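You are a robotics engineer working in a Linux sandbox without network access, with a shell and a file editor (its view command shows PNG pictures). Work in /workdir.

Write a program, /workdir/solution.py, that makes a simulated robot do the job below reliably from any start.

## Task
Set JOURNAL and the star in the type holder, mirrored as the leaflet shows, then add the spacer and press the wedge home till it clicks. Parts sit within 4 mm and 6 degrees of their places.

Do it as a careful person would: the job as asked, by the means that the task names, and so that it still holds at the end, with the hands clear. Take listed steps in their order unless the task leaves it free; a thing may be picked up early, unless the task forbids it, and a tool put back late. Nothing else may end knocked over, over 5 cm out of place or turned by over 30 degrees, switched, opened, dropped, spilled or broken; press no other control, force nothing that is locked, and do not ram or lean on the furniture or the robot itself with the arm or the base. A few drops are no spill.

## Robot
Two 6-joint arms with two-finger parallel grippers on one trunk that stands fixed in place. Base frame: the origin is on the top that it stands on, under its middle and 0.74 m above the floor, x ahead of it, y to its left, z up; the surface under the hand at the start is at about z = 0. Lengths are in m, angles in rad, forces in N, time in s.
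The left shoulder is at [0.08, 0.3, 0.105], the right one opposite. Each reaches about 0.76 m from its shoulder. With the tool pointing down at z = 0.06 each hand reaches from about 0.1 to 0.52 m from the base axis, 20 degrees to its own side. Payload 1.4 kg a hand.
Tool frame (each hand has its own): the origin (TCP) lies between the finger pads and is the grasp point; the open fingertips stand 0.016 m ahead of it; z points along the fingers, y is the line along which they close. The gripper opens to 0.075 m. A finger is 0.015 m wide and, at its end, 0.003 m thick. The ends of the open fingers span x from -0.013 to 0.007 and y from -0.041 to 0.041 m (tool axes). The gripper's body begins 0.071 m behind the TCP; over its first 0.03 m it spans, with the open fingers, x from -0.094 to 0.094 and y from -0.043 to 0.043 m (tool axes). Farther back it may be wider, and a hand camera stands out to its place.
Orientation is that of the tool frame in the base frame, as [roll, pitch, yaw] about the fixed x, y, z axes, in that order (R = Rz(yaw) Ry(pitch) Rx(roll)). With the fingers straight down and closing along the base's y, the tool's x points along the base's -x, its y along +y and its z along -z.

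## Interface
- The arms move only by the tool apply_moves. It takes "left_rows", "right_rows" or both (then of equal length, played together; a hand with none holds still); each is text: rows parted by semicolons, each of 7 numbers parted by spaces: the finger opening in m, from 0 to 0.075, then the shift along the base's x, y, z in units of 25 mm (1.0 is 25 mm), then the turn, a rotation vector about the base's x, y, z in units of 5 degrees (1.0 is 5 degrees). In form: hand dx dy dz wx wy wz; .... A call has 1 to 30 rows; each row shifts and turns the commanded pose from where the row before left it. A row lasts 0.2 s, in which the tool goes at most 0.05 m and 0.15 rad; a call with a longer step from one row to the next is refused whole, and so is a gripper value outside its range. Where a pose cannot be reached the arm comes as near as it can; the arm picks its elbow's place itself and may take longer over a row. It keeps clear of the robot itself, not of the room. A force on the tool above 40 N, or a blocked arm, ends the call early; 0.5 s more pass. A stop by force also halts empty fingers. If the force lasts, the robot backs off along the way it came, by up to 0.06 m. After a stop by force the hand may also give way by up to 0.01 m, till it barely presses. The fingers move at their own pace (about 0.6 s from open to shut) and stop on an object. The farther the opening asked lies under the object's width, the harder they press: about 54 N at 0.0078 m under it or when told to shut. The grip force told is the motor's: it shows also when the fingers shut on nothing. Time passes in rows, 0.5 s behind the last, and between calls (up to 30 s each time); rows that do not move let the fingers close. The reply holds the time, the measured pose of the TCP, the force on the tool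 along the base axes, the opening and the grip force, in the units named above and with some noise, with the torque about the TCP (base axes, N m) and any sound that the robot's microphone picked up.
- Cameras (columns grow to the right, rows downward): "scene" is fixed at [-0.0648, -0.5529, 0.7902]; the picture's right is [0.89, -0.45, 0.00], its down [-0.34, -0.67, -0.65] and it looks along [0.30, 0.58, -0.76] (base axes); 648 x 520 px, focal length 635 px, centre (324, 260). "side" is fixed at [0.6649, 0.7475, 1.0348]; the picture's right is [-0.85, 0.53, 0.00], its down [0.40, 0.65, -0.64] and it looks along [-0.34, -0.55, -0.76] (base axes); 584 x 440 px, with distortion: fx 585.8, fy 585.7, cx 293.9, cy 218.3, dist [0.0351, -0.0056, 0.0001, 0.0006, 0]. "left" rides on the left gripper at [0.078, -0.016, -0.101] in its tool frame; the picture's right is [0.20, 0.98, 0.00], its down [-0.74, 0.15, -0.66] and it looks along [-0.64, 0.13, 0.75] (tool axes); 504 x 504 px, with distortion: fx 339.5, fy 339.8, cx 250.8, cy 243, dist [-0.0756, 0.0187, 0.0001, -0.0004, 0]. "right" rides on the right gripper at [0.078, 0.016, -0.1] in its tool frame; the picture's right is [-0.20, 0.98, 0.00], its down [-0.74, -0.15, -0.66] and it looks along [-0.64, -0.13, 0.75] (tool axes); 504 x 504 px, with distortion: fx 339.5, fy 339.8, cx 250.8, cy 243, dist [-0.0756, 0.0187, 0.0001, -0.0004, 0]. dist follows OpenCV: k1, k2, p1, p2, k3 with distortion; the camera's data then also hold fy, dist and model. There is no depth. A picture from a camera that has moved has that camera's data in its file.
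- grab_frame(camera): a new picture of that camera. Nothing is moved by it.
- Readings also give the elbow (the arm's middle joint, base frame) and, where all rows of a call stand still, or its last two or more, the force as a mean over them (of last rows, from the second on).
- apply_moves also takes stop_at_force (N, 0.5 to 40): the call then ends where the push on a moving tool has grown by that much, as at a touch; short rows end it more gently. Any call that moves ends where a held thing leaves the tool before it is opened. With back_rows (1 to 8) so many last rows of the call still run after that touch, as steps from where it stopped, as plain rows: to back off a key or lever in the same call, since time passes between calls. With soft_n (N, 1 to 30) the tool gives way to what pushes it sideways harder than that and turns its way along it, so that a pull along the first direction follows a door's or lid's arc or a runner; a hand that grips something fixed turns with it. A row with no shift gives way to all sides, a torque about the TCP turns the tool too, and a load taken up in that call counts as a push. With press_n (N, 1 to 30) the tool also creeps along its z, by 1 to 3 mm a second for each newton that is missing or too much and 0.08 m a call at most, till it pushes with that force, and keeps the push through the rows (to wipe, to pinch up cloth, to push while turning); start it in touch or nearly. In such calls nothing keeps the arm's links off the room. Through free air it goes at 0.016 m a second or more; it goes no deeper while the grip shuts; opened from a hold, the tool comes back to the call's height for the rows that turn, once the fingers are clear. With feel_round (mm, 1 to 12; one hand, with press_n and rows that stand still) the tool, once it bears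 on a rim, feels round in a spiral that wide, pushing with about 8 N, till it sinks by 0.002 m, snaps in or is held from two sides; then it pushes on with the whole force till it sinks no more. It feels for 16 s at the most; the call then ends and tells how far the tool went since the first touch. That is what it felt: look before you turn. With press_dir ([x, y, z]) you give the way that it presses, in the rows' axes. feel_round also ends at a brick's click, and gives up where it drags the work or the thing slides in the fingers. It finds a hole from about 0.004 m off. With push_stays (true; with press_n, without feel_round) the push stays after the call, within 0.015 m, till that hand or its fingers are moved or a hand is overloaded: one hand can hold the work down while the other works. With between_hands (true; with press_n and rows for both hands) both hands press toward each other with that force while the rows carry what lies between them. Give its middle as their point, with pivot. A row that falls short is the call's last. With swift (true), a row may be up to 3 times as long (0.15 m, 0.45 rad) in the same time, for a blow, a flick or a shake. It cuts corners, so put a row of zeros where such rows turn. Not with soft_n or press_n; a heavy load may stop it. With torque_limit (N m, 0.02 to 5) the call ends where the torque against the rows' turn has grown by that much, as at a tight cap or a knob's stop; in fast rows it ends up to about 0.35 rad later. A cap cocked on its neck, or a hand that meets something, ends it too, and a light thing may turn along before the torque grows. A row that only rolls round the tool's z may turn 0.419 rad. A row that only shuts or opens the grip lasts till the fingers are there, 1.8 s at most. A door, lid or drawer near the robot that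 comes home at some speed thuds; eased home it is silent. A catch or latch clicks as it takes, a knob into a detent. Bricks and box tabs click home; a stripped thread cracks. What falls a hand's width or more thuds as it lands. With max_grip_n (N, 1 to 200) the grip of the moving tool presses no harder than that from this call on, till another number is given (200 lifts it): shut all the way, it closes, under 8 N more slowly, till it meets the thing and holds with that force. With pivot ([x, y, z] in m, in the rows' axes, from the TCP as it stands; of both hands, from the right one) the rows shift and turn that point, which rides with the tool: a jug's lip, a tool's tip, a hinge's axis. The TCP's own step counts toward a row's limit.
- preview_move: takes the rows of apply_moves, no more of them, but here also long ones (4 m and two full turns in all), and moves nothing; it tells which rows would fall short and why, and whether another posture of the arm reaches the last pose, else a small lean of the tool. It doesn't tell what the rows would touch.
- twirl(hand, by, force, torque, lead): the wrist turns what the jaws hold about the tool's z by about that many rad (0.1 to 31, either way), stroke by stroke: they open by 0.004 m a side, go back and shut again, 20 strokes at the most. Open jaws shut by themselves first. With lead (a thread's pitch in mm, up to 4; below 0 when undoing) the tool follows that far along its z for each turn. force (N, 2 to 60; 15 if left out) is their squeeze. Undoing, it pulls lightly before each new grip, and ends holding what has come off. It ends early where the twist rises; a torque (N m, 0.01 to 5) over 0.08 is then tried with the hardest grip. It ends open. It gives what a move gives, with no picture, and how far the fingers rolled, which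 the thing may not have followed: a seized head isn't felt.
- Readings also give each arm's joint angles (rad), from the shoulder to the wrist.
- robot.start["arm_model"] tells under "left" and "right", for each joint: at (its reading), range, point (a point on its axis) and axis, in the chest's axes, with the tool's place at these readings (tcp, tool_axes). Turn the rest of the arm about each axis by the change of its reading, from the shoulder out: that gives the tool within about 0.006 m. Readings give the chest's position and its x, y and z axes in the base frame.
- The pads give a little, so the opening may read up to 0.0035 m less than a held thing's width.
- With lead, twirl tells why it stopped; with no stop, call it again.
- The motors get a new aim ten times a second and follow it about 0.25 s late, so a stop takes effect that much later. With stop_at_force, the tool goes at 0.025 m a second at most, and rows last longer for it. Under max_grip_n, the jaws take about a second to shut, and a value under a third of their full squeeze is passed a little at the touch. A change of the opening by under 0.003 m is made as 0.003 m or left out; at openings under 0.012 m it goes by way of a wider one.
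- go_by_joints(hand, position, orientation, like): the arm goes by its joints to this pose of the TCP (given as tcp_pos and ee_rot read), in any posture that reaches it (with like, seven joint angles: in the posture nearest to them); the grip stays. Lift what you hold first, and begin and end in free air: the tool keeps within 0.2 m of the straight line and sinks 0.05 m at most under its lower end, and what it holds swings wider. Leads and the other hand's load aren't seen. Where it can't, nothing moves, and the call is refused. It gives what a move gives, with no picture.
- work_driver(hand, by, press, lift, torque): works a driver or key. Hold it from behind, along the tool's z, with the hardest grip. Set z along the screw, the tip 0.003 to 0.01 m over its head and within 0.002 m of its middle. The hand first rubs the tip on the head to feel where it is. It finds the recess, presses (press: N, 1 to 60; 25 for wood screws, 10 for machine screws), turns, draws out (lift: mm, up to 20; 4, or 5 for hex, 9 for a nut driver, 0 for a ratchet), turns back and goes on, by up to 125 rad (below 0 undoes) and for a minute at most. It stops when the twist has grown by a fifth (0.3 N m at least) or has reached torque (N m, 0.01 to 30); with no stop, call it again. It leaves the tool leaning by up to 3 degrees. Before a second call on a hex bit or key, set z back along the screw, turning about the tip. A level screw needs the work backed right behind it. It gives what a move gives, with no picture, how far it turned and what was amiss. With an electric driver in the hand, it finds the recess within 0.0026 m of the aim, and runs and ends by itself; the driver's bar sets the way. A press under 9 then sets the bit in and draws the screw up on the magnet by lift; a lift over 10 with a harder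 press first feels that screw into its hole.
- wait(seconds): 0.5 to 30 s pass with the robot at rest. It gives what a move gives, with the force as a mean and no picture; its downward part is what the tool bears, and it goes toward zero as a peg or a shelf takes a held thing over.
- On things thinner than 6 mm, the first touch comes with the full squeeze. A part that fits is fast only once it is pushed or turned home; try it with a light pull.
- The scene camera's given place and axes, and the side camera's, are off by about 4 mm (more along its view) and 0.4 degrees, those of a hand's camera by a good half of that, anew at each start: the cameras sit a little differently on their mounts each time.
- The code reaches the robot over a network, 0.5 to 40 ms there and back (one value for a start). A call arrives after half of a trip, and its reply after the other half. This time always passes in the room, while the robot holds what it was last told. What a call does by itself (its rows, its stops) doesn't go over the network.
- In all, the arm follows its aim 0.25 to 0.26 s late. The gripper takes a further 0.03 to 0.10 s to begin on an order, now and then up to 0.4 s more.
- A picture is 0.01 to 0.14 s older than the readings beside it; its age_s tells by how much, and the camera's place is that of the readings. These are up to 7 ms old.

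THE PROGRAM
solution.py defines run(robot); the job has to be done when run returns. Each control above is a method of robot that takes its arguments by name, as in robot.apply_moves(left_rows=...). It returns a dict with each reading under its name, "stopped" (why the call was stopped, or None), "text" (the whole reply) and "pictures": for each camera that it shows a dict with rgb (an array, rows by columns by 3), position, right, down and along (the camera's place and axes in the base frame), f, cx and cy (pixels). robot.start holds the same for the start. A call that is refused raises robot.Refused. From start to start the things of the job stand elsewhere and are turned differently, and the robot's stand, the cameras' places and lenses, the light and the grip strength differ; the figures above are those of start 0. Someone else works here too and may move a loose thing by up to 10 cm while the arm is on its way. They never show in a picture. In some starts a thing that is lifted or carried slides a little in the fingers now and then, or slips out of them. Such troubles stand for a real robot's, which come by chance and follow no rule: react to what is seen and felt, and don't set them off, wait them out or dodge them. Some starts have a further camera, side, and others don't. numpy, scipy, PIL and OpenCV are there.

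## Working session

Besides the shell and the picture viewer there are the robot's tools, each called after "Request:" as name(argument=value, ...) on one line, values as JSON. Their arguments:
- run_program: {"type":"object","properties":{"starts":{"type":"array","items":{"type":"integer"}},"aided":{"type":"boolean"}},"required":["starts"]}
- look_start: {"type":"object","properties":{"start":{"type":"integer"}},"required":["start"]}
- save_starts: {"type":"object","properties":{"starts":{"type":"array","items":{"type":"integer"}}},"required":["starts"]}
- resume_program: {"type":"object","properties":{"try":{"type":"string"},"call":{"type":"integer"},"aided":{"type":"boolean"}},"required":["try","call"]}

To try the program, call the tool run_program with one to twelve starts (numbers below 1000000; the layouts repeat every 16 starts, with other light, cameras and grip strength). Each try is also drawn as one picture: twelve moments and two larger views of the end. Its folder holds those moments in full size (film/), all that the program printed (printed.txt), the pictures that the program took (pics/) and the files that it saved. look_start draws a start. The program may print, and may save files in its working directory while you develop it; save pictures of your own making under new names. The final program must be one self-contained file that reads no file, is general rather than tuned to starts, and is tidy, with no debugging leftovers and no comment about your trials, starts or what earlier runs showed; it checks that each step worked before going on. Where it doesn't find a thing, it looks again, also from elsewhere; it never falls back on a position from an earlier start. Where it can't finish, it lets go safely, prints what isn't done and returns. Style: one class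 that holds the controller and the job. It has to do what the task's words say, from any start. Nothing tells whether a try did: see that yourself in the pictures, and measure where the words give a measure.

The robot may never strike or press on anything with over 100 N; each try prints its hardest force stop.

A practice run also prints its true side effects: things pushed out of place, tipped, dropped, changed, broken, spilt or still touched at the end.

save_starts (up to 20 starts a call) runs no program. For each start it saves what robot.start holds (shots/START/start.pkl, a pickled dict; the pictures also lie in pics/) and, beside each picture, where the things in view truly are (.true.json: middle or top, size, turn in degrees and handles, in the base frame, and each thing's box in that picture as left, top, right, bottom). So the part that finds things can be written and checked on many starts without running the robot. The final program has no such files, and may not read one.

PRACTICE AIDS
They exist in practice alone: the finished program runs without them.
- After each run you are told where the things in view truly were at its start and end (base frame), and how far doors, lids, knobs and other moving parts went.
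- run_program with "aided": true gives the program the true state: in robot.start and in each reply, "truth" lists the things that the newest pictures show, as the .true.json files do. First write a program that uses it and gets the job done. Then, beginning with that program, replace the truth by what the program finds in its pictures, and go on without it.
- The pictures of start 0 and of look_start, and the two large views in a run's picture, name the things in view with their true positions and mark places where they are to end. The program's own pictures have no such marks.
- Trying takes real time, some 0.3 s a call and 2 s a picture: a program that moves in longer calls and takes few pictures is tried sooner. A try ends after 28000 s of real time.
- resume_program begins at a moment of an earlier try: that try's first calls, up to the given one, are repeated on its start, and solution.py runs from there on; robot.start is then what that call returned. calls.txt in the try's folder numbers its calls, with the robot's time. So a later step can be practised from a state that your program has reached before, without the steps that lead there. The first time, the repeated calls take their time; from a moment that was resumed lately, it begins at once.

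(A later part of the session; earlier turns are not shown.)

```bash
cd /workdir && ls && wc -l src/*.py
```

```text
body.py
build.py
kin0.py
mont.py
pics
replay.py
runs
shots
sol.py
solution.py
src
src_bak3
start0
t1.py
t10.py
t2.py
t3.py
t4.py
t5.py
t6.py
t7.py
t8.py
t9.py
tmp
vis0.py
   507 src/a_head.py
   137 src/b_find.py
   118 src/c_arm.py
   957 src/d_class.py
   120 src/z_debug.py
  1839 total
```

```bash
cd /workdir && cat src/a_head.py
```

```text
"""Sets JOURNAL, the star, the spacer and the wedge in the type holder.

The hand cameras fit edge models of the holder and the parts. One Kalman filter takes these fits
and learns both where the things are and how far each arm truly lies from its readings.
"""
import collections
import contextlib
import functools
import itertools
import re
from types import SimpleNamespace

import cv2
import numpy as np
from scipy.spatial import ConvexHull, KDTree
from scipy.spatial.distance import cdist
from scipy.spatial.transform import Rotation

MM = 1e-3
DEG = np.pi / 180
UP = np.array([0.0, 0.0, 1.0])
HANDS = ("left", "right")

# The line in the leaflet's order, with each part's size (mm) along the channel, across it and up.
# A part's frame lies in its middle and, once the part is set, parallel to the holder's frame.
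SIZES = {
    "J": (14.9, 25, 23), "O": (22.3, 25, 23), "U": (19.9, 25, 23), "R": (18.6, 25, 23),
    "N": (21, 25, 23), "A": (23.5, 25, 23), "L": (16.4, 25, 23), "star": (24.7, 25, 23),
    "spacer": (13, 25, 19), "wedge": (16, 25, 30),
}
COLOURS = {name: {"spacer": "grey", "wedge": "red"}.get(name, "brass") for name in SIZES}
LARGEST_BLOB = {"brass": 3500, "red": 1600, "grey": 1000}  # square mm
REVERSIBLE = ("O", "N", "spacer", "wedge")  # the same after half a turn
GLYPH_PIXEL = 0.7 * MM
# Outlines (x y x y ... in mm) of the mirrored faces; a second outline is a hole.
GLYPHS = {
@GLYPHS@
}

# Holder frame: on the table under the channel's middle, x to the first letter, y to the handle.
FLOOR, RAIL_TOP = 14 * MM, 23 * MM
CHANNEL = (97.5 * MM, 13 * MM)  # half length and half width
# The holder's plate, rails, stops and handle, each as its middle and half its size in mm.
HOLDER_BLOCKS = [
    ((0, 0, 7), (117, 37, 7)), ((0, 19, 11.5), (109.3, 6, 11.5)), ((0, -19, 11.5), (109.3, 6, 11.5)),
    ((103.4, 0, 11.5), (5.9, 13, 11.5)), ((-103.4, 0, 11.5), (5.9, 13, 11.5)), ((0, 96, 11), (11, 60, 11)),
]

# Marks for the coarse search: height, colour class, weight and a rectangle x0 x1 y0 y1, all in m.
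HOLDER_MARKS = [
    (0.017, "grey", 1.0, -0.11, 0.11, -0.03, 0.03), (0.017, "mat", -2.0, -0.115, 0.115, -0.035, 0.035),
    (0.017, "brown", 1.5, -0.009, 0.009, 0.07, 0.152), (0.017, "mat", -0.5, -0.009, 0.009, 0.04, 0.152),
    (0.017, "mat", 0.4, -0.12, 0.12, -0.06, -0.042), (0.017, "mat", 0.2, -0.12, -0.02, 0.042, 0.06),
    (0.017, "mat", 0.2, 0.02, 0.12, 0.042, 0.06), (0.017, "mat", 0.25, 0.122, 0.14, -0.035, 0.035),
    (0.017, "mat", 0.25, -0.14, -0.122, -0.035, 0.035),
]
# Leaflet frame: under the middle of its lower edge, y to where its board leans.
LEAFLET_SIZE, LEAFLET_LEAN = (0.42, 0.297), 26 * DEG
LEAFLET_MARKS = [(0.0, "mat", 1.0, -0.21, 0.21, -0.025, -0.005)] + [
    (z, colour, weight, x0, x1, z * np.tan(LEAFLET_LEAN) - 0.005, z * np.tan(LEAFLET_LEAN) + 0.005)
    for z in (0.015, 0.06, 0.12, 0.18, 0.25)
    for colour, weight, x0, x1 in (
        ("paper", 0.3, -0.205, 0.205), ("mat", -1.0, -0.205, 0.205), ("print", 0.3, -0.18, 0.18),
        ("mat", 0.15, -0.24, -0.215), ("mat", 0.15, 0.215, 0.24))
]

# A finger in the tool's frame (mm, y counted from its pad): the edges of its outline in the hand's
# camera, and its cross-sections as z, the x of its back and its thickness.
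FINGER_EDGES = [((-9.5, -0.35, 11), (-48.8, 2.2, -32)), ((6, 3.3, 13), (6, 7.4, -10)), ((6.2, 8.6, -14), (6.2, 22, -46))]
FINGER_SECTIONS = [(16.2, -4, 3), (-12, -31, 8), (-62, -76, 28)]
FINGER_FRONT = 7
FINGERTIP = np.array([1.5, 0, 16.2]) * MM

# Points at the height of the table's top, on which its outline is mapped.
GROUND = np.dstack(np.mgrid[-0.6:1.4:0.01, -1.3:1.3:0.01, 0:1][..., 0])

WIDE_OPEN = 0.075
HOVER = 50 * MM  # how high the hand stays above the pose at which it takes or leaves a part
# Balls (x, y, z, radius) for the robot's pole and its foot.
POLE = np.array([(0, 0, z, 0.025) for z in np.arange(0.06, 0.9, 0.025)])
FOOT = [(0, 0, 0.02, 0.056), (0, 0, 0.06, 0.04)]

# Each arm's errors in the filter, as mean and standard deviation: joint offsets, sag per N m of weight,
# backlash, joint errors that change with the posture, the pose of its base and the pose of its camera.
ARM_ERRORS = np.concatenate([
    np.array([[0, 0, 0, 0, 0, 0], [2, 2, 2, 2, 2, 2]]) * DEG,
    np.array([[0, 0.1, 0.1, 0.8, 0.8, 0], [0, 0.1, 0.15, 0.4, 0.4, 0.5]]) * DEG,
    np.array([[-0.12, 0, 0, 0, 0, 0], [0.06, 0.02, 0.02, 0.04, 0.08, 0.15]]) * DEG,
    np.array([[0, 0, 0, 0, 0, 0], [0.1, 0.08, 0.12, 0.25, 0.25, 0.3]]) * DEG,
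    np.array([[0, 0, 0, 0, 0, 0], [1.5 * MM, 1.5 * MM, 1.5 * MM, 0.3 * DEG, 0.3 * DEG, 0]]),
    np.array([[0, 0, 0, 0, 0, 0], [1.5 * MM, 1.5 * MM, 3 * MM, 0.25 * DEG, 0.25 * DEG, 0.25 * DEG]]),
], 1)
OFFSET, SAG, BACKLASH, DRIFT, BASE, MOUNT = (slice(first, first + 6) for first in range(0, 36, 6))
FRICTION = np.array([0.13, 0.24, 0.27, 0.18, 0.21, 0.25]) * 0.8 * DEG  # how far a joint trails its command


# ---------------------------------------------------------------------------------------- geometry

def turn(axis, angle):
    """Rotation matrices about the x (0), y (1) or z (2) axis; the angle may be an array."""
    angle = np.asarray(angle, float)
    i, j = (axis + 1) % 3, (axis + 2) % 3
    matrix = np.zeros(angle.shape + (3, 3))
    matrix[..., axis, axis] = 1
    matrix[..., i, i] = matrix[..., j, j] = np.cos(angle)
    matrix[..., j, i] = np.sin(angle)
    matrix[..., i, j] = -np.sin(angle)
    return matrix


def pose(rotation=np.eye(3), position=(0, 0, 0)):
    rotation, position = np.asarray(rotation, float), np.asarray(position, float)
    matrix = np.zeros(np.broadcast_shapes(rotation.shape[:-2], position.shape[:-1]) + (4, 4))
    matrix[..., :3, :3], matrix[..., :3, 3], matrix[..., 3, 3] = rotation, position, 1
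    return matrix


def shift(x=0.0, y=0.0, z=0.0):
    return pose(position=(x, y, z))


def inverse(matrix):
    back = matrix[..., :3, :3].swapaxes(-1, -2)
    return pose(back, -(back @ matrix[..., :3, 3:])[..., 0])


def carry(matrix, points):
    """Points moved by a pose, or by each of several poses."""
    origin = matrix[:3, 3] if matrix.ndim == 2 else matrix[..., None, :3, 3]
    return np.asarray(points) @ matrix[..., :3, :3].swapaxes(-1, -2) + origin


def twist(vector):
    """The pose of a shift and a rotation vector."""
    rotation = Rotation.from_rotvec(np.array(vector[..., 3:]).reshape(-1, 3)).as_matrix()
    return pose(rotation.reshape(vector.shape[:-1] + (3, 3)), vector[..., :3])


def untwist(matrix):
    rotation = Rotation.from_matrix(matrix[..., :3, :3].reshape(-1, 3, 3)).as_rotvec()
    return np.concatenate([matrix[..., :3, 3], rotation.reshape(matrix.shape[:-2] + (3,))], -1)


def nudged(matrix, vector):
    """A pose shifted, and turned about its own origin, along the axes of its parent frame."""
    return pose(twist(vector)[..., :3, :3] @ matrix[..., :3, :3], matrix[..., :3, 3] + vector[..., :3])


def difference(goal, start):
    """The vector by which start has to be nudged to become goal."""
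    rotation = goal[..., :3, :3] @ start[..., :3, :3].swapaxes(-1, -2)
    return untwist(pose(rotation, goal[..., :3, 3] - start[..., :3, 3]))


def length(vectors):
    return np.linalg.norm(vectors, axis=-1)


def spread(x, y, z, about_x, about_y, about_z):
    """Standard deviations of a pose, from mm and degrees."""
    return np.array([x * MM, y * MM, z * MM, about_x * DEG, about_y * DEG, about_z * DEG])


def pointing(heading, lean=0.0):
    """The tool turned down with its camera looking along heading, the fingers leaning that way."""
    return turn(2, heading) @ turn(1, np.pi - np.asarray(lean))


def squared(matrix, axis):
    """The pose turned by the least that lays one of its own axes along this axis of its parent frame."""
    own = np.abs(matrix[axis, :3]).argmax()
    correction = Rotation.align_vectors(np.eye(3)[axis] * np.sign(matrix[axis, own]), matrix[:3, own])[0]
    return pose(correction.as_matrix() @ matrix[:3, :3], matrix[:3, 3])


def corners(half, middle=(0, 0, 0)):
    return np.array(list(itertools.product((-1, 1), repeat=3))) * half + middle


def box_distance(points, frame, half):
    outside = np.abs(carry(inverse(frame), points)) - half
    return length(np.maximum(outside, 0)) + np.minimum(outside.max(-1), 0)


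def faces_of(points):
    return np.unique(ConvexHull(points).equations.round(7), axis=0)


def hidden(points, eye, faces):
    """Whether a convex solid lies between the points and the eye."""
    height = points @ faces[:, :3].T + faces[:, 3] + 0.2 * MM
    rate = (eye - points) @ faces[:, :3].T
    crossing = -height / np.where(np.abs(rate) < 1e-12, 1e-12, rate)
    return np.where(rate < 0, crossing, 0).max(1).clip(0) < np.where(rate >= 0, crossing, 1).min(1)


# ------------------------------------------------------------------------------------------ models

def edge_model(segments, spacing):
    """Points along segments (start, end, whether its left side is the bright one)."""
    points, directions, bright = [], [], []
    for start, end, flag in segments:
        step = np.subtract(end, start)
        count = max(1, int(length(step) / spacing))
        for share in (np.arange(count) + 0.5) / count:
            points.append(start + share * step)
            directions.append(step / length(step))
            bright.append(flag)
    return SimpleNamespace(points=np.array(points), directions=np.array(directions), bright=np.array(bright, bool))


def glyph_outlines(name):
    return [np.array(text.split(), float).reshape(-1, 2) * MM for text in GLYPHS.get(name, ())]


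def part_model(name):
    x, y, z = np.array(SIZES[name]) / 2
    levels, marks = [(x, y, -z), (x, y, z)], []
    if name == "wedge":
        levels = [(5.7, 10.65, -z), (x + 0.15, y + 0.15, 3.2 - z), (x + 0.15, y + 0.15, z)]
        marks = [((-4 * side, rib + 0.7 * side, z), (4 * side, rib + 0.7 * side, z))
                 for rib in np.arange(-2, 3) * 3.95 for side in (1, -1)]
    if name in GLYPHS:
        levels = [(x, y, 1.2 - z), (x + 0.35, y + 0.35, z - 1.5), (x - 0.4, y - 0.4, z - 0.7)]
    rings = np.array(levels)[:, None] * [(1, 1, 1), (-1, 1, 1), (-1, -1, 1), (1, -1, 1)]
    plain = [(ring[i - 1], ring[i]) for ring in (rings[:1] if name in GLYPHS else rings) for i in range(4)]
    plain += [pair for low, high in zip(rings, rings[1:]) for pair in zip(low, high) if length(pair[1] - pair[0]) > 2]
    if name in GLYPHS:
        loops = [rings[1], rings[2, ::-1]] + [np.c_[line / MM, np.full(len(line), z + 0.4)] for line in glyph_outlines(name)]
        marks = [(loop[i - 1], loop[i]) for loop in loops for i in range(len(loop))]
    model = edge_model([(np.array(a) * MM, np.array(b) * MM, bright)
                        for bright, lines in enumerate((plain, marks)) for a, b in lines], 1.5 * MM)
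    model.half, model.hull = np.array([x, y, z]) * MM, rings.reshape(-1, 3) * MM
    model.solids = [faces_of(model.hull)]
    return model


def place_of(name):
    """The part's pose in the holder: the leaflet spreads the line evenly over the channel."""
    widths = np.array([size[0] for size in SIZES.values()]) * MM
    gap, index = (2 * CHANNEL[0] - widths.sum()) / (len(widths) + 1), list(SIZES).index(name)
    along = CHANNEL[0] - widths[:index].sum() - widths[index] / 2 - (index + 1) * gap
    return shift(along, 0, FLOOR + SIZES[name][2] * MM / 2)


def twins_of(name):
    """The turns that leave the part looking the same."""
    turns = [np.eye(3), turn(2, np.pi), turn(0, np.pi), turn(1, np.pi)]
    return pose(turns[:4 if name == "spacer" else 2 if name in REVERSIBLE else 1])


def grasps_of(model):
    """Poses of the tool in the part's frame, and for each a cost that grows as the hold thins."""
    rotations = (restings()[:, None] @ turn(1, np.arange(0, 90, 7.5) * DEG)).reshape(-1, 1, 3, 3)
    tips = np.array(list(itertools.product((-4, 0, 4, 8), [0], (-5, -3.5, -2.5, -1, 1)))) * MM
    tools = (pose(rotations) @ pose(position=tips - FINGERTIP)).reshape(-1, 4, 4)
    pad = np.array([(x, 0, z) for z in np.arange(15, -8, -2) for x in np.arange(6, z - 20, -2)]) * MM
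    touching = np.all(np.abs(carry(tools, pad)) < model.half - 0.5 * MM, -1)
    count = touching.sum(1)
    lever = length(np.einsum("gp,gpi->gi", touching, carry(tools, pad))) / count.clip(1)
    firm = count >= 8
    return tools[firm], 30 / count[firm] + (lever[firm] / (10 * MM)) ** 2


def holder_model():
    (reach, width), floor, top = np.array(CHANNEL) / MM, FLOOR / MM, RAIL_TOP / MM
    lines = []
    for side in (1, -1):
        for x, y, z in ((116.6, 36.8, floor - 0.5), (109.3, 25.1, top), (109.3, 25.1, floor), (reach, width, floor)):
            lines += [((-x, side * y, z), (x, side * y, z)), ((side * x, -y, z), (side * x, y, z))]
        lines += [((-109, side * (width + 1), top), (109, side * (width + 1), top)),
                  ((-reach, side * width, top - 1), (reach, side * width, top - 1)),
                  ((side * reach, -width, top), (side * reach, width, top)),
                  ((95.5, -31 + side * 4.3, floor), (81, -31, floor))]
    lines += [((x, -26.7, floor), (x, -35.3, floor)) for x in (32.4, 74.6, 95.5)]
    model = edge_model([(np.array(a) * MM, np.array(b) * MM, False) for a, b in lines], 3 * MM)
    blocks = [((116.6, 36.8, floor / 2 - 0.3), (0, 0, floor / 2)), ((9.5, 43, 9.5), (0, 112, 11))]
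    model.solids = [faces_of(corners(half, middle) * MM) for half, middle in blocks]
    for side in (1, -1):
        profile = ((width, 0), (width, top - 1), (width + 1, top), (25.1, top), (25.1, 0))
        model.solids.append(faces_of(np.array([(x, side * y, z) for x in (-109.3, 109.3) for y, z in profile]) * MM))
        stop = corners(((109.3 - reach) / 2, width, top / 2), (side * (109.3 + reach) / 2, 0, top / 2))
        model.solids.append(faces_of(stop * MM))
    return model


def with_handle(model, eye):
    """The holder's edge model with the outline of its round handle as seen from the eye."""
    axis = np.array([0, 0, 11 * MM])
    toward = (eye - axis) * [1, 0, 1]
    distance = np.linalg.norm(toward)
    toward /= distance
    segments = []
    for side, (radius, near, far) in itertools.product((1, -1), ((11, 72, 152), (4.7, 42, 62))):
        sine = radius * MM / distance
        rim = axis + radius * MM * (toward * sine + side * np.sqrt(1 - sine ** 2) * toward[::-1] * [1, 0, -1])
        segments.append((rim + [0, near * MM, 0], rim + [0, far * MM, 0], False))
    handle = edge_model(segments, 3 * MM)
    return SimpleNamespace(**{key: np.concatenate([getattr(model, key), value]) for key, value in vars(handle).items()})


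def on_finger(points, side, opening):
    return (np.array(points) * MM + [0, opening / 2, 0]) * [1, side, 1]


def finger_model(opening):
    return edge_model([(*on_finger(edge, side, opening), False) for edge in FINGER_EDGES for side in (1, -1)], 1.5 * MM)


def hand_hulls(opening):
    """The corners of convex solids that hold the fingers and the gripper's body."""
    rings = [[(x, y, z) for x in (back - 0.5, FINGER_FRONT + 0.5) for y in (0, thickness + 0.5)]
             for z, back, thickness in FINGER_SECTIONS]
    fingers = [on_finger(low + high, side, opening) for low, high in zip(rings, rings[1:]) for side in (1, -1)]
    return fingers + [corners((51, 70, 23), (-43, 0, -78)) * MM]


def hand_balls(opening, camera_side):
    """Balls that stand for the hand: x, y, z in the tool's frame, radius, and the berth that the robot gives them."""
    levels = np.array(FINGER_SECTIONS)[::-1].T
    finger = []
    for z in (16.2, 11, 4, -5, -16, -30, -46):
        back, thickness = np.interp(z, levels[0], levels[1]), np.interp(z, levels[0], levels[2])
        finger += [(x, y, z) for x in (FINGER_FRONT, back) for y in (0, thickness if x > 0 else 3)]
        finger += [((back + FINGER_FRONT) / 2, thickness, z)]
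    balls = [(*point, 0, 15) for side in (1, -1) for point in on_finger(finger, side, opening) / MM]
    balls += [(x, y, -76, 16, 28) for x in (-79, -44, -8) for y in (-30, 0, 30)]
    balls += [(-94, y, -62, 0, 28) for y in (-30, 0, 30)]
    balls += [(x, camera_side * 16 + y, z, 0, 3) for x, z in ((86, -93), (100, -109.5)) for y in (-18, 18)]
    balls += [(84, camera_side * 16, -110, 15, 3), (50, 0, -112, 16, 3), (15, 0, -108, 16, 3), (-44, 0, -120, 34, 3)]
    return np.array(balls) * MM


@functools.cache
def glyph_picture(name):
    """The face of a letter as a small picture, with y growing along the rows."""
    size = (np.array(SIZES[name][:2]) - 1.6) * MM // GLYPH_PIXEL
    picture = np.zeros((int(size[1]) * 8, int(size[0]) * 8), np.uint8)
    cv2.fillPoly(picture, [np.int32(8 * line / GLYPH_PIXEL + 4 * size) for line in glyph_outlines(name)], 255)
    return cv2.GaussianBlur(cv2.resize(picture, np.int32(size), interpolation=cv2.INTER_AREA).astype("f4"), (0, 0), 0.6)


def restings():
    """The 24 ways in which a block's axes can lie along the axes of another frame."""
    return Rotation.create_group("O").as_matrix().round()


# ---------------------------------------------------------------------------------------- pictures

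def project(picture, points):
    """Pixels of points given in the camera's frame."""
    depth = np.maximum(points[..., 2], 1e-3)
    x, y = points[..., 0] / depth, points[..., 1] / depth
    k1, k2, p1, p2, k3 = picture.get("dist", np.zeros(5))
    square = np.minimum(x * x + y * y, 2.0)
    scale = 1 + square * (k1 + square * (k2 + square * k3))
    u = x * scale + 2 * p1 * x * y + p2 * (square + 2 * x * x)
    v = y * scale + p1 * (square + 2 * y * y) + 2 * p2 * x * y
    return np.stack([picture["cx"] + picture["f"] * u, picture["cy"] + picture.get("fy", picture["f"]) * v], -1)


def ray(picture, pixels):
    """The unit rays through pixels in the camera's frame."""
    lens = np.array([[picture["f"], 0, picture["cx"]], [0, picture.get("fy", picture["f"]), picture["cy"]], [0, 0, 1]])
    flat = cv2.undistortPoints(pixels.reshape(-1, 1, 2).copy(), lens, np.array(picture.get("dist", np.zeros(5)), float))
    directions = np.insert(flat.reshape(pixels.shape), 2, 1, axis=-1)
    return directions / length(directions)[..., None]


def camera_of(picture):
    left, _, right = np.linalg.svd(np.array([picture[axis] for axis in ("right", "down", "along")]).T)
    return pose(left @ right, picture["position"])


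def sample(image, pixels):
    """The image at these pixels, and zero beyond its border."""
    grid = np.float32(pixels.clip(-1e4, 1e4))
    if grid.ndim == 2:
        return cv2.remap(image, grid[None], None, cv2.INTER_LINEAR)[0]
    return cv2.remap(image, grid, None, cv2.INTER_LINEAR)


def colour_classes(rgb, usable):
    """Masks of the colours that matter, told by how they differ from the green of the table."""
    smooth = cv2.GaussianBlur(np.float32(rgb), (0, 0), 1.0)
    logs = np.log(smooth + 3)
    red, blue, light = logs[..., 0] - logs[..., 1], logs[..., 2] - logs[..., 1], logs[..., 1]
    green = usable & (red < -0.15) & (blue < -0.03) & (blue > -0.5)
    table_seen = green.sum() > 500
    red, blue, light = (layer - np.median(layer[green if table_seen else usable]) for layer in (red, blue, light))
    neutral = (red > 0.2) & (red < 0.8) & (blue > -0.1)
    rough = cv2.blur(np.abs(light - cv2.GaussianBlur(light, (0, 0), 3)), (15, 15))
    classes = {
        "mat": (np.abs(red) < 0.2) & (np.abs(blue) < 0.25) & table_seen,
        "grey": neutral & (blue > 0.05),
        "paper": neutral & (light > 0.15),
        "print": neutral & (light > -0.2) & (rough > 0.035),
        "brown": (red > 0.45) & (blue < 0.1) & (blue > -0.6) & (light < 0),
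        "brass": (blue < -0.22) & (red > 0.1) & (red - blue > 0.55) & (red < 1.2),
        "red": (red > 0.9) & (blue > -0.15),
    }
    return {name: np.float32(mask & usable) for name, mask in classes.items()}


def edge_steps(image, pixels, normals, bright, reach, keep):
    """Offsets and strengths of the clearest colour steps along the normals through the pixels."""
    across = np.arange(-reach - 2.5, reach + 2.51, 0.5)
    tangents = normals[:, ::-1] * [1, -1]
    lines = pixels[:, None] + normals[:, None] * across[:, None]
    profile = np.mean([sample(image, lines + tangents[:, None] * along) for along in (-1.5, 0, 1.5)], 0)
    slope = (2 * (profile[:, 3:-1] - profile[:, 1:-3]) + profile[:, 4:] - profile[:, :-4]) / 4
    size = np.where(bright[:, None], slope.mean(-1).clip(0), np.sqrt((slope ** 2).mean(-1)))
    before, at, after = size[:, :-2], size[:, 1:-1], size[:, 2:]
    level = profile[:, 3:-3].mean(-1) + 0.2 * image[::8, ::8].mean()
    peaks = np.where((at > before) & (at >= after), at / level, 0)
    offsets = across[3:-3] + 0.25 * (before - after) / np.minimum(before - 2 * at + after, -1e-6)
    best = np.argsort(-peaks, 1)[:, :keep]
    strength = np.take_along_axis(peaks, best, 1) ** 2
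    return np.take_along_axis(offsets, best, 1), strength / (strength + 0.05 ** 2)


def align(jacobian, offsets, strengths, guess, prior, prior_mean, widths):
    """The pose step that lays model points on colour steps, with softly chosen, narrowing matches."""
    for width in widths:
        weights = strengths * np.exp(-0.5 * ((offsets - (jacobian @ guess)[:, None]) / width) ** 2)
        total = weights.sum(1)
        aims = (weights * offsets).sum(1) / np.maximum(total, 1e-12)
        trust = 0.3 * total / (total + 0.15) / width ** 2
        information, pull = jacobian.T @ (jacobian * trust[:, None]), jacobian.T @ (trust * aims)
        guess = np.linalg.solve(information + prior, pull + prior @ prior_mean)
    match = (strengths * np.exp(-0.5 * (offsets - (jacobian @ guess)[:, None]) ** 2)).max(1)
    return SimpleNamespace(step=guess, information=information, pull=pull, score=match.mean())


def fit_edges(view, model, guess, covariance, solids=(), tries=6):
    """Fits an edge model near a guess of its pose in the camera's frame.

    Solids that may hide it come as pairs of a pose in the camera's frame and their faces.
    The result holds the pose, how well it matches, and what the picture alone says with its covariance.
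    """
    random = np.random.default_rng(0)
    prior, place, result = np.linalg.inv(covariance), guess, None
    for stage in range(3):
        points = carry(place, model.points)
        pixels = project(view.picture, points)
        along = project(view.picture, carry(place, model.points + model.directions * MM)) - pixels
        inside = (points[:, 2] > 0.03) & (np.hypot(points[:, 0], points[:, 1]) < 1.3 * points[:, 2])
        shown = np.ones(len(points), bool)
        for frame, faces in solids:
            frame = inverse(place if frame is None else frame)
            shown &= ~hidden(carry(frame, points), frame[:3, 3], faces)
        seen = shown & inside & (sample(view.depth, pixels) > points[:, 2])
        if seen.sum() < 20:
            return None
        pixels, own = pixels[seen], model.points[seen]
        normals = along[seen, ::-1] * [1, -1] / np.linalg.norm(along[seen], axis=1, keepdims=True).clip(1e-9)
        moved = project(view.picture, carry(place @ twist(np.eye(6) * 1e-5), own))
        jacobian = ((moved - pixels) * normals).sum(-1).T / 1e-5
        doubt = np.sqrt(np.mean(np.sum(jacobian @ covariance * jacobian, 1)))
        reach = (int(np.clip(2.5 * doubt + 3, 5, 36)), 6 if doubt > 4 else 4, 3)[stage]
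        offsets, strengths = edge_steps(view.image, pixels, normals, model.bright[seen], reach, 4 + reach // 7)
        widths = np.geomspace(max(reach / 4.5, 1), 0.8 if stage == 2 else 1.1, 5 + reach // 6)
        starts = [np.zeros(6)]
        if reach > 4:
            scatter = np.linalg.cholesky(np.linalg.inv(prior + jacobian.T @ jacobian / len(own) * (5 / reach) ** 2))
            starts += [scatter @ random.normal(size=6) for _ in range(tries if stage == 0 else tries // 4)]
        home = -untwist(inverse(guess) @ place)
        result = max((align(jacobian, offsets, strengths, start, prior, home, widths) for start in starts),
                     key=lambda fit: fit.score - 0.001 * (fit.step - home) @ prior @ (fit.step - home))
        anchor, place = place, place @ twist(result.step)
    loose = np.diag(spread(30, 30, 30, 20, 20, 20) ** -2.0)
    result.covariance = np.linalg.inv(result.information + loose)
    result.measured = anchor @ twist(result.covariance @ (result.pull + loose @ result.step))
    result.pose, result.count, result.share = place, len(own), seen.sum() / shown.sum()
    result.pixels = project(view.picture, carry(place, own))
    return result


def coarse_search(views, marks, pixel=0.005):
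    """The level pose on the table at which the marks agree best with the views' colours, and its score."""
    xs, ys = np.arange(-0.35, 1.05, pixel), np.arange(-1.0, 1.0, pixel)
    maps = {}
    for height in {mark[0] for mark in marks}:
        grid = np.stack([*np.meshgrid(xs, ys), np.full((len(ys), len(xs)), height)], -1)
        pixels = [project(view.picture, carry(inverse(view.camera), grid)) for view in views]
        cover = sum(sample(view.free, at) for view, at in zip(views, pixels)).clip(1)
        for colour in {mark[1] for mark in marks if mark[0] == height}:
            maps[height, colour] = sum(sample(view.colours[colour], at) for view, at in zip(views, pixels)) / cover
    radius = int(np.abs([mark[3:] for mark in marks]).max() * 1.3 / pixel)
    offsets = np.stack(np.meshgrid(*[np.arange(-radius, radius + 1) * pixel] * 2), -1)
    within = np.hypot(*np.meshgrid(xs, ys)) < 0.9

    def best_at(heading):
        x, y = np.moveaxis(offsets @ turn(2, heading)[:2, :2], -1, 0)
        kernels = {key: np.zeros(x.shape, "f4") for key in maps}
        for height, colour, weight, x0, x1, y0, y1 in marks:
            area = (x >= x0) & (x <= x1) & (y >= y0) & (y <= y1)
            kernels[height, colour] += area * np.float32(weight / area.sum())
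        score = within * sum(cv2.filter2D(maps[key], -1, kernels[key], borderType=cv2.BORDER_CONSTANT) for key in maps)
        row, column = np.unravel_index(score.argmax(), score.shape)
        return score.max(), heading, xs[column], ys[row]

    rough = max(best_at(heading) for heading in np.arange(0, 360, 10) * DEG)
    score, heading, x, y = max(best_at(rough[1] + offset) for offset in np.arange(-6, 7, 2) * DEG)
    return pose(turn(2, heading), (x, y, 0)), score
```

```bash
cd /workdir && cat src/b_find.py src/c_arm.py
```

```text
def render(view, solids, margin=0.0):
    """For each pixel, the distance to the nearest of these placed solids and a number for the face seen there."""
    height, width = view.image.shape[:2]
    rays = np.float32(ray(view.picture, np.dstack(np.mgrid[0.5:height:2, 0.5:width:2][::-1]))).transpose(2, 0, 1)
    distance, face = np.full(rays.shape[1:], 9, "f4"), np.zeros(rays.shape[1:], "f4")
    for number, (place, faces) in enumerate(solids, 1):
        eye = inverse(place) @ view.camera
        rate = np.tensordot(np.float32(faces[:, :3] @ eye[:3, :3]), rays, 1) + 1e-12
        crossing = np.float32(margin - faces[:, :3] @ eye[:3, 3] - faces[:, 3])[:, None, None] / rate
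        entry = np.where(rate < 0, crossing, 0)
        hit = entry.max(0) < np.minimum(np.where(rate > 0, crossing, 9).min(0), distance)
        distance[hit], face[hit] = entry[:, hit].max(0), 100 * number + entry[:, hit].argmax(0)
    return [cv2.resize(layer, (width, height), interpolation=cv2.INTER_NEAREST) for layer in (distance, face)]


def find_blobs(view, colour, known):
    """Patches of a part's colour and size outside the known ones, each with the spot where the part would stand."""
    found, free = [], view.free * ~known
    mask = cv2.morphologyEx(np.uint8(view.colours[colour] * free), cv2.MORPH_CLOSE, np.ones((5, 5), np.uint8))
    mask = cv2.morphologyEx(mask, cv2.MORPH_OPEN, np.ones((3, 3), np.uint8))
    for outline in cv2.findContours(mask, cv2.RETR_EXTERNAL, cv2.CHAIN_APPROX_NONE)[0]:
        if len(outline) < 12:
            continue
        patch = cv2.drawContours(np.zeros_like(mask), [outline], 0, 1, cv2.FILLED)
        sight = ray(view.picture, np.argwhere(patch).mean(0)[::-1])
        direction = view.camera[:3, :3] @ sight
        distance = (view.camera[2, 3] - 16 * MM) / max(-direction[2], 1e-3)
        area = patch.sum() * sight[2] ** 3 * (distance / view.picture["f"] / MM) ** 2
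        rim = cv2.dilate(patch, np.ones((11, 11), np.uint8)) > cv2.dilate(patch, np.ones((5, 5), np.uint8))
        ground = view.colours["mat"] + view.colours["grey"] * (colour != "grey")
        if direction[2] < -0.3 and 130 < area < LARGEST_BLOB[colour] and ground[rim].sum() > 0.5 * free[rim].sum():
            found.append(SimpleNamespace(colour=colour, spot=view.camera[:3, 3] + distance * direction,
                                         clear=view.free[rim].mean() > 0.9 and distance < 0.33))
    return found


def face_matches(view, place, names, play):
    """For each letter: how like its face the picture is within this play of a pose, its name and its best pose."""
    radius = int((11.5 * MM + play) / GLYPH_PIXEL)
    steps = np.arange(-radius, radius + 1) * GLYPH_PIXEL
    grid = np.stack(np.meshgrid(steps, steps, [SIZES["J"][2] * MM / 2]), -1)[:, :, 0]
    patch = sample(view.image, project(view.picture, carry(inverse(view.camera) @ place, grid)))
    brightness, matches = np.sqrt(patch[..., 0] + patch[..., 1]), []
    for name in names:
        face = glyph_picture(name)
        _, likeness, _, corner = cv2.minMaxLoc(cv2.matchTemplate(brightness, face, cv2.TM_CCOEFF_NORMED))
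        middle = corner + (np.array(face.shape[::-1]) - 1) / 2 - radius
        matches.append((likeness, name, place @ shift(*middle * GLYPH_PIXEL)))
    return matches


def read_face(view, spot, names):
    """The likeness, name and pose of the letters that may stand upright near the spot, likeliest first."""
    middle = (*spot[:2], SIZES["J"][2] * MM / 2)
    rings = zip(*[face_matches(view, pose(turn(2, heading), middle), names, 11 * MM)
                  for heading in np.arange(0, 360, 6) * DEG])
    peaks = [ring[i] for ring in rings for i in range(-1, len(ring) - 1)
             if ring[i - 1][0] < ring[i][0] >= ring[i + 1][0]]
    return sorted(peaks, key=lambda match: -match[0])


def face_vote(view, name, place):
    """How much the picture speaks for the letter's face being at this pose, or against it if below zero."""
    sight = view.camera[:3, 3] - place[:3, 3]
    facing = place[:3, 2] @ sight / length(sight)
    if name not in GLYPHS or facing < 0.25:
        return 0.0
    return min(1.0, 4 * (facing - 0.25)) * (face_matches(view, place, [name], 2 * MM)[0][0] - 0.55)


def sight_spread(place, across, along, tilt, swivel, up):
    """The covariance of a pose in the camera's frame, from its spread across and along the line of sight
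    and from that of its tilt and of its turn about up."""
    sight, up = place[:3, :3].T @ place[:3, 3], place[:3, :3].T @ up
    covariance = np.diag([across] * 3 + [tilt] * 3) ** 2
    covariance[:3, :3] += np.outer(sight, sight) * along ** 2
    covariance[3:, 3:] += np.outer(up, up) * swivel ** 2
    return covariance


def clues(view, colour, alike, parts, holder):
    """Layers that tell of an unknown thing of this colour: where its colour or another is, where there are
    edges that the known solids don't explain, and how far away these solids are."""
    distance, face = render(view, parts + holder)
    others = np.max([view.colours[other] for other in ("mat", *LARGEST_BLOB) if other != colour], 0)
    area = view.colours[colour] * (render(view, alike, 1.5 * MM)[1] == 0) - others * (1 - view.colours[colour])
    logs = np.log(cv2.GaussianBlur(view.image, (0, 0), 1) + 0.2 * view.image.mean())
    slope = np.sqrt(np.mean(np.square(np.gradient(logs, axis=(0, 1))), (0, 3)))
    explained = cv2.morphologyEx(face, cv2.MORPH_GRADIENT, np.ones((5, 5), np.uint8)) > 0
    explained |= (face > 0) & (face < 100 * (len(parts) + 1))
    edges = slope ** 2 / (slope ** 2 + max(0.015, 3 * np.median(slope)) ** 2) - 0.2
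    return np.dstack([cv2.GaussianBlur(area, (0, 0), 3.5), cv2.GaussianBlur(edges * view.free * ~explained, (0, 0), 1),
                      distance])


def clue_scores(views, name, places):
    """How well the part's block agrees with the views' clues at each of these poses."""
    half, normals = np.array(SIZES[name]) / 2, np.r_[np.eye(3), -np.eye(3)]
    lattice = np.array([point for point in itertools.product(np.linspace(-1, 1, 5), repeat=3) if 1 in np.abs(point)])
    on_face = lattice @ normals.T == 1
    areas = on_face * np.tile(half.prod() / half, 2) / 2.0 ** (1 + on_face.sum(1, keepdims=True))
    total = np.zeros(len(places))
    for view in views:
        seen = inverse(view.camera) @ places
        points = np.float32(carry(seen, lattice * half * MM))
        area, edges, distance = np.moveaxis(sample(view.clues, project(view.picture, points)), -1, 0)
        facing = (-np.einsum("ni,nij->nj", seen[:, :3, 3], seen[:, :3, :3]) @ normals.T).clip(0)
        facing /= length(seen[:, :3, 3:].swapaxes(1, 2))
        mirroring = (name == "spacer") & (places[:, 2, :3] @ normals.T < 0.6)
        outline = ((facing > 0.1) @ on_face.T) * (on_face.sum(1) > 1)
        total += ((area * ((facing * ~mirroring) @ areas.T) + 12 * edges * outline)
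                  * (length(points) < distance + 2 * MM)).sum(1)
    return total / len(views)


def likely_poses(views, name, spot, heights, random):
    """The poses near the spot that agree best with the clues: level on the table, and any way on those heights."""
    half, found = np.array(SIZES[name]) / 2 * MM, []
    for supports, freedom in (([0], [1, 1, 0, 0, 0, 1]), (heights, np.ones(6))):
        rotations = turn(2, random.uniform(0, np.pi / 2, 30000)) @ random.choice(restings(), 30000)
        lift = random.choice(supports, len(rotations)) + np.abs(rotations[:, 2]) @ half
        places = pose(rotations, np.c_[random.normal(spot[:2], 0.022, (len(lift), 2)), lift])
        votes = sum(sample(cv2.GaussianBlur(view.clues[..., :2].sum(-1), (0, 0), 9),
                           project(view.picture, carry(inverse(view.camera), places[:, :3, 3]))) for view in views)
        places = places[np.argsort(-votes)[:3000]]
        scores = clue_scores(views, name, places)
        for count, size in zip(np.geomspace(150, 8, 12).astype(int), np.geomspace(1, 0.15, 12)):
            steps = random.normal(0, size * spread(3, 3, 3, 16, 16, 16), (count, 14, 6)) * freedom
            steps[:, 0] = 0
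            broods = nudged(places[np.argsort(-scores)[:count], None], steps)
            broods[..., 2, 3] = np.maximum(broods[..., 2, 3], np.abs(broods[..., 2, :3]) @ half)
            scores = clue_scores(views, name, broods.reshape(-1, 4, 4)).reshape(count, -1)
            places, scores = broods[np.arange(count), scores.argmax(1)], scores.max(1)
        found.append((scores.max(), places[scores.argmax()]))
    return found


# -------------------------------------------------------------------------------------------- arms

def read_tool(reply, hand):
    return pose(Rotation.from_euler("xyz", reply[f"{hand}_ee_rot"]).as_matrix(), reply[f"{hand}_tcp_pos"])


def arm_geometry(start, hand):
    """An arm's sizes: it swings about z, three joints pitch it, one tilts the hand and one rolls it."""
    model, moving = start["arm_model"][hand], [0, 1, 3, 4, 5, 6]
    chest = UP * start["chest position"][2]
    joints, points = np.array(model["at"])[moving], np.array(model["point"])[moving] + chest
    arm = SimpleNamespace(limits=np.array(model["range"])[moving].T, sign=np.sign(model["axis"][0][2]),
                          base=points[0] * [1, 1, 0], offset=np.zeros(3))
    flat = (points - arm.base) @ turn(2, arm.sign * joints[0]) * [1, 0, 1]
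    links = np.diff(flat[1:5], axis=0)
    arm.shoulder = flat[1]
    arm.lengths = np.r_[length(links[:2]), links[2] @ turn(1, joints[1:4].sum()) @ UP]
    arm.bend = joints[1] + joints[2] - np.arctan2(links[1, 0], links[1, 2])
    arm.offset = carry(inverse(forward(arm, joints)), model["tcp"] + chest)
    return arm


def skeleton(arm, joints):
    """The shoulder, the elbow and the two wrist joints."""
    pitches = np.cumsum(joints[..., 1:4], -1) - [0, arm.bend, 0]
    links = np.stack([np.sin(pitches), 0 * pitches, np.cos(pitches)], -1) * arm.lengths[:, None]
    flat = arm.shoulder + np.tri(4, 3, -1) @ links
    return flat @ turn(2, -arm.sign * joints[..., 0]) + arm.base


def forward(arm, joints):
    rotation = (turn(2, arm.sign * joints[..., 0]) @ turn(1, joints[..., 1:4].sum(-1))
                @ turn(0, arm.sign * (joints[..., 4] - np.pi / 2)) @ turn(2, arm.sign * joints[..., 5]))
    return pose(rotation, skeleton(arm, joints)[..., 3, :] + rotation @ arm.offset)


def solve(arm, tool):
    """The joints for poses of the tool, whatever their limits; NaN where the arm is too short."""
    wrist = tool[..., :3, 3] - tool[..., :3, :3] @ arm.offset - arm.base
    swing = np.arctan2(wrist[..., 1], wrist[..., 0])
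    rotation = turn(2, -swing) @ tool[..., :3, :3]
    pitch = np.arctan2(rotation[..., 0, 2], rotation[..., 2, 2]) % (2 * np.pi)
    tilt, roll = -np.arcsin(rotation[..., 1, 2].clip(-1, 1)), np.arctan2(rotation[..., 1, 0], rotation[..., 1, 1])
    upper, fore, last = arm.lengths
    out = length(wrist[..., :2]) - arm.shoulder[0] - last * np.sin(pitch)
    up = wrist[..., 2] - arm.shoulder[2] - last * np.cos(pitch)
    cosine = (out ** 2 + up ** 2 - upper ** 2 - fore ** 2) / (2 * upper * fore)
    elbow = np.arccos(np.where(np.abs(cosine) < 1, cosine, np.nan))
    shoulder = np.arctan2(out, up) - np.arctan2(fore * np.sin(elbow), upper + fore * cosine)
    return np.stack([arm.sign * swing, shoulder, elbow + arm.bend, pitch - shoulder - elbow - arm.bend,
                     np.pi / 2 + arm.sign * tilt, arm.sign * roll], -1)


def leeway(arm, joints):
    """The angle left to the nearest joint limit, to a straight elbow or to a wrist above the base."""
    limits = np.minimum(joints - arm.limits[0], arm.limits[1] - joints).min(-1)
    wrist = length((skeleton(arm, joints)[..., 3, :] - arm.base)[..., :2])
    return np.nan_to_num(np.min([limits, (joints[..., 2] - arm.bend - 0.2) / 2, (wrist - 0.08) * 4], 0), nan=-1)


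def give(arm, joints, errors):
    """How far the joints truly stand from their readings."""
    pitches = np.cumsum(joints[..., 1:4], -1) - [0, arm.bend, 0]
    tilt, roll = arm.sign * (joints[..., 4] - np.pi / 2), arm.sign * joints[..., 5]
    tilted = turn(1, pitches[..., 2]) @ turn(0, tilt)
    lever = tilted @ turn(2, roll) @ [0.08, 0, 0.55]
    torque = np.cross(lever, -UP)
    pitching = np.cumsum((np.sin(pitches) * [7.5, 4.7, 0.8])[..., ::-1], -1)[..., ::-1] + lever[..., :1]
    wrist = arm.sign * np.einsum("...i,...ij->...j", torque, tilted[..., ::2])
    weight = np.concatenate([0 * lever[..., :1], pitching, wrist], -1)
    return errors[..., OFFSET] + errors[..., SAG] * weight + errors[..., BACKLASH] * arm.slack + errors[..., DRIFT]


def on_base(arm, errors):
    return shift(*arm.base) @ twist(errors[..., BASE]) @ shift(*-arm.base)


def true_tool(arm, joints, errors):
    return on_base(arm, errors) @ forward(arm, joints + give(arm, joints, errors))


def link_balls(arm, joints):
    """Balls (x, y, z, radius, berth) along the upper arm, the forearm and the wrist."""
    places = np.r_[0:2:0.2, 2, 2.5, 3]
    shares = np.stack([np.interp(places, range(4), one) for one in np.eye(4)], 1)
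    middles = shares @ skeleton(arm, joints)
    sizes = [(0.055 if abs(place - 1) < 0.3 else 0.04, 0.01) for place in places]
    return np.concatenate([middles, np.broadcast_to(sizes, middles.shape[:-1] + (2,))], -1)


def joint_path(arm, *stops):
    """A dense path through joint poses that keeps the tool's height from sagging or bulging between them."""
    legs = []
    for start, end in zip(stops, stops[1:]):
        plain = np.linspace(start, end, int(np.abs(end - start).max() / 0.04) + 2)
        tools = forward(arm, plain)
        tools[:, 2, 3] = np.linspace(tools[0, 2, 3], tools[-1, 2, 3], len(tools))
        level = solve(arm, tools)
        legs.append(level if leeway(arm, level).min() > min(0, leeway(arm, plain).min() - 0.01) else plain)
    return np.concatenate(legs)


def timed(arm, path, stride):
    """One joint pose for each row along the path, easing in and out, and one more row to come to rest."""
    tools = forward(arm, path)
    steps = difference(tools[1:], tools[:-1])
    effort = np.max([length(steps[:, :3]) / stride, length(steps[:, 3:]) / min(0.12, 5 * stride),
                     np.abs(np.diff(path, axis=0)).max(1) / 0.16], 0)
    done = np.r_[0, np.cumsum(effort + 1e-9)]
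    pace = np.r_[0.5, np.ones(int(done[-1])), 0.5, 0]
    return np.stack([np.interp(np.cumsum(pace) / pace.sum() * done[-1], done, joint) for joint in path.T], 1)


def row_text(opening, tool, before):
    step = difference(tool, before) / spread(25, 25, 25, 5, 5, 5)
    return " ".join(f"{value:.5f}" for value in (opening, *step))
```

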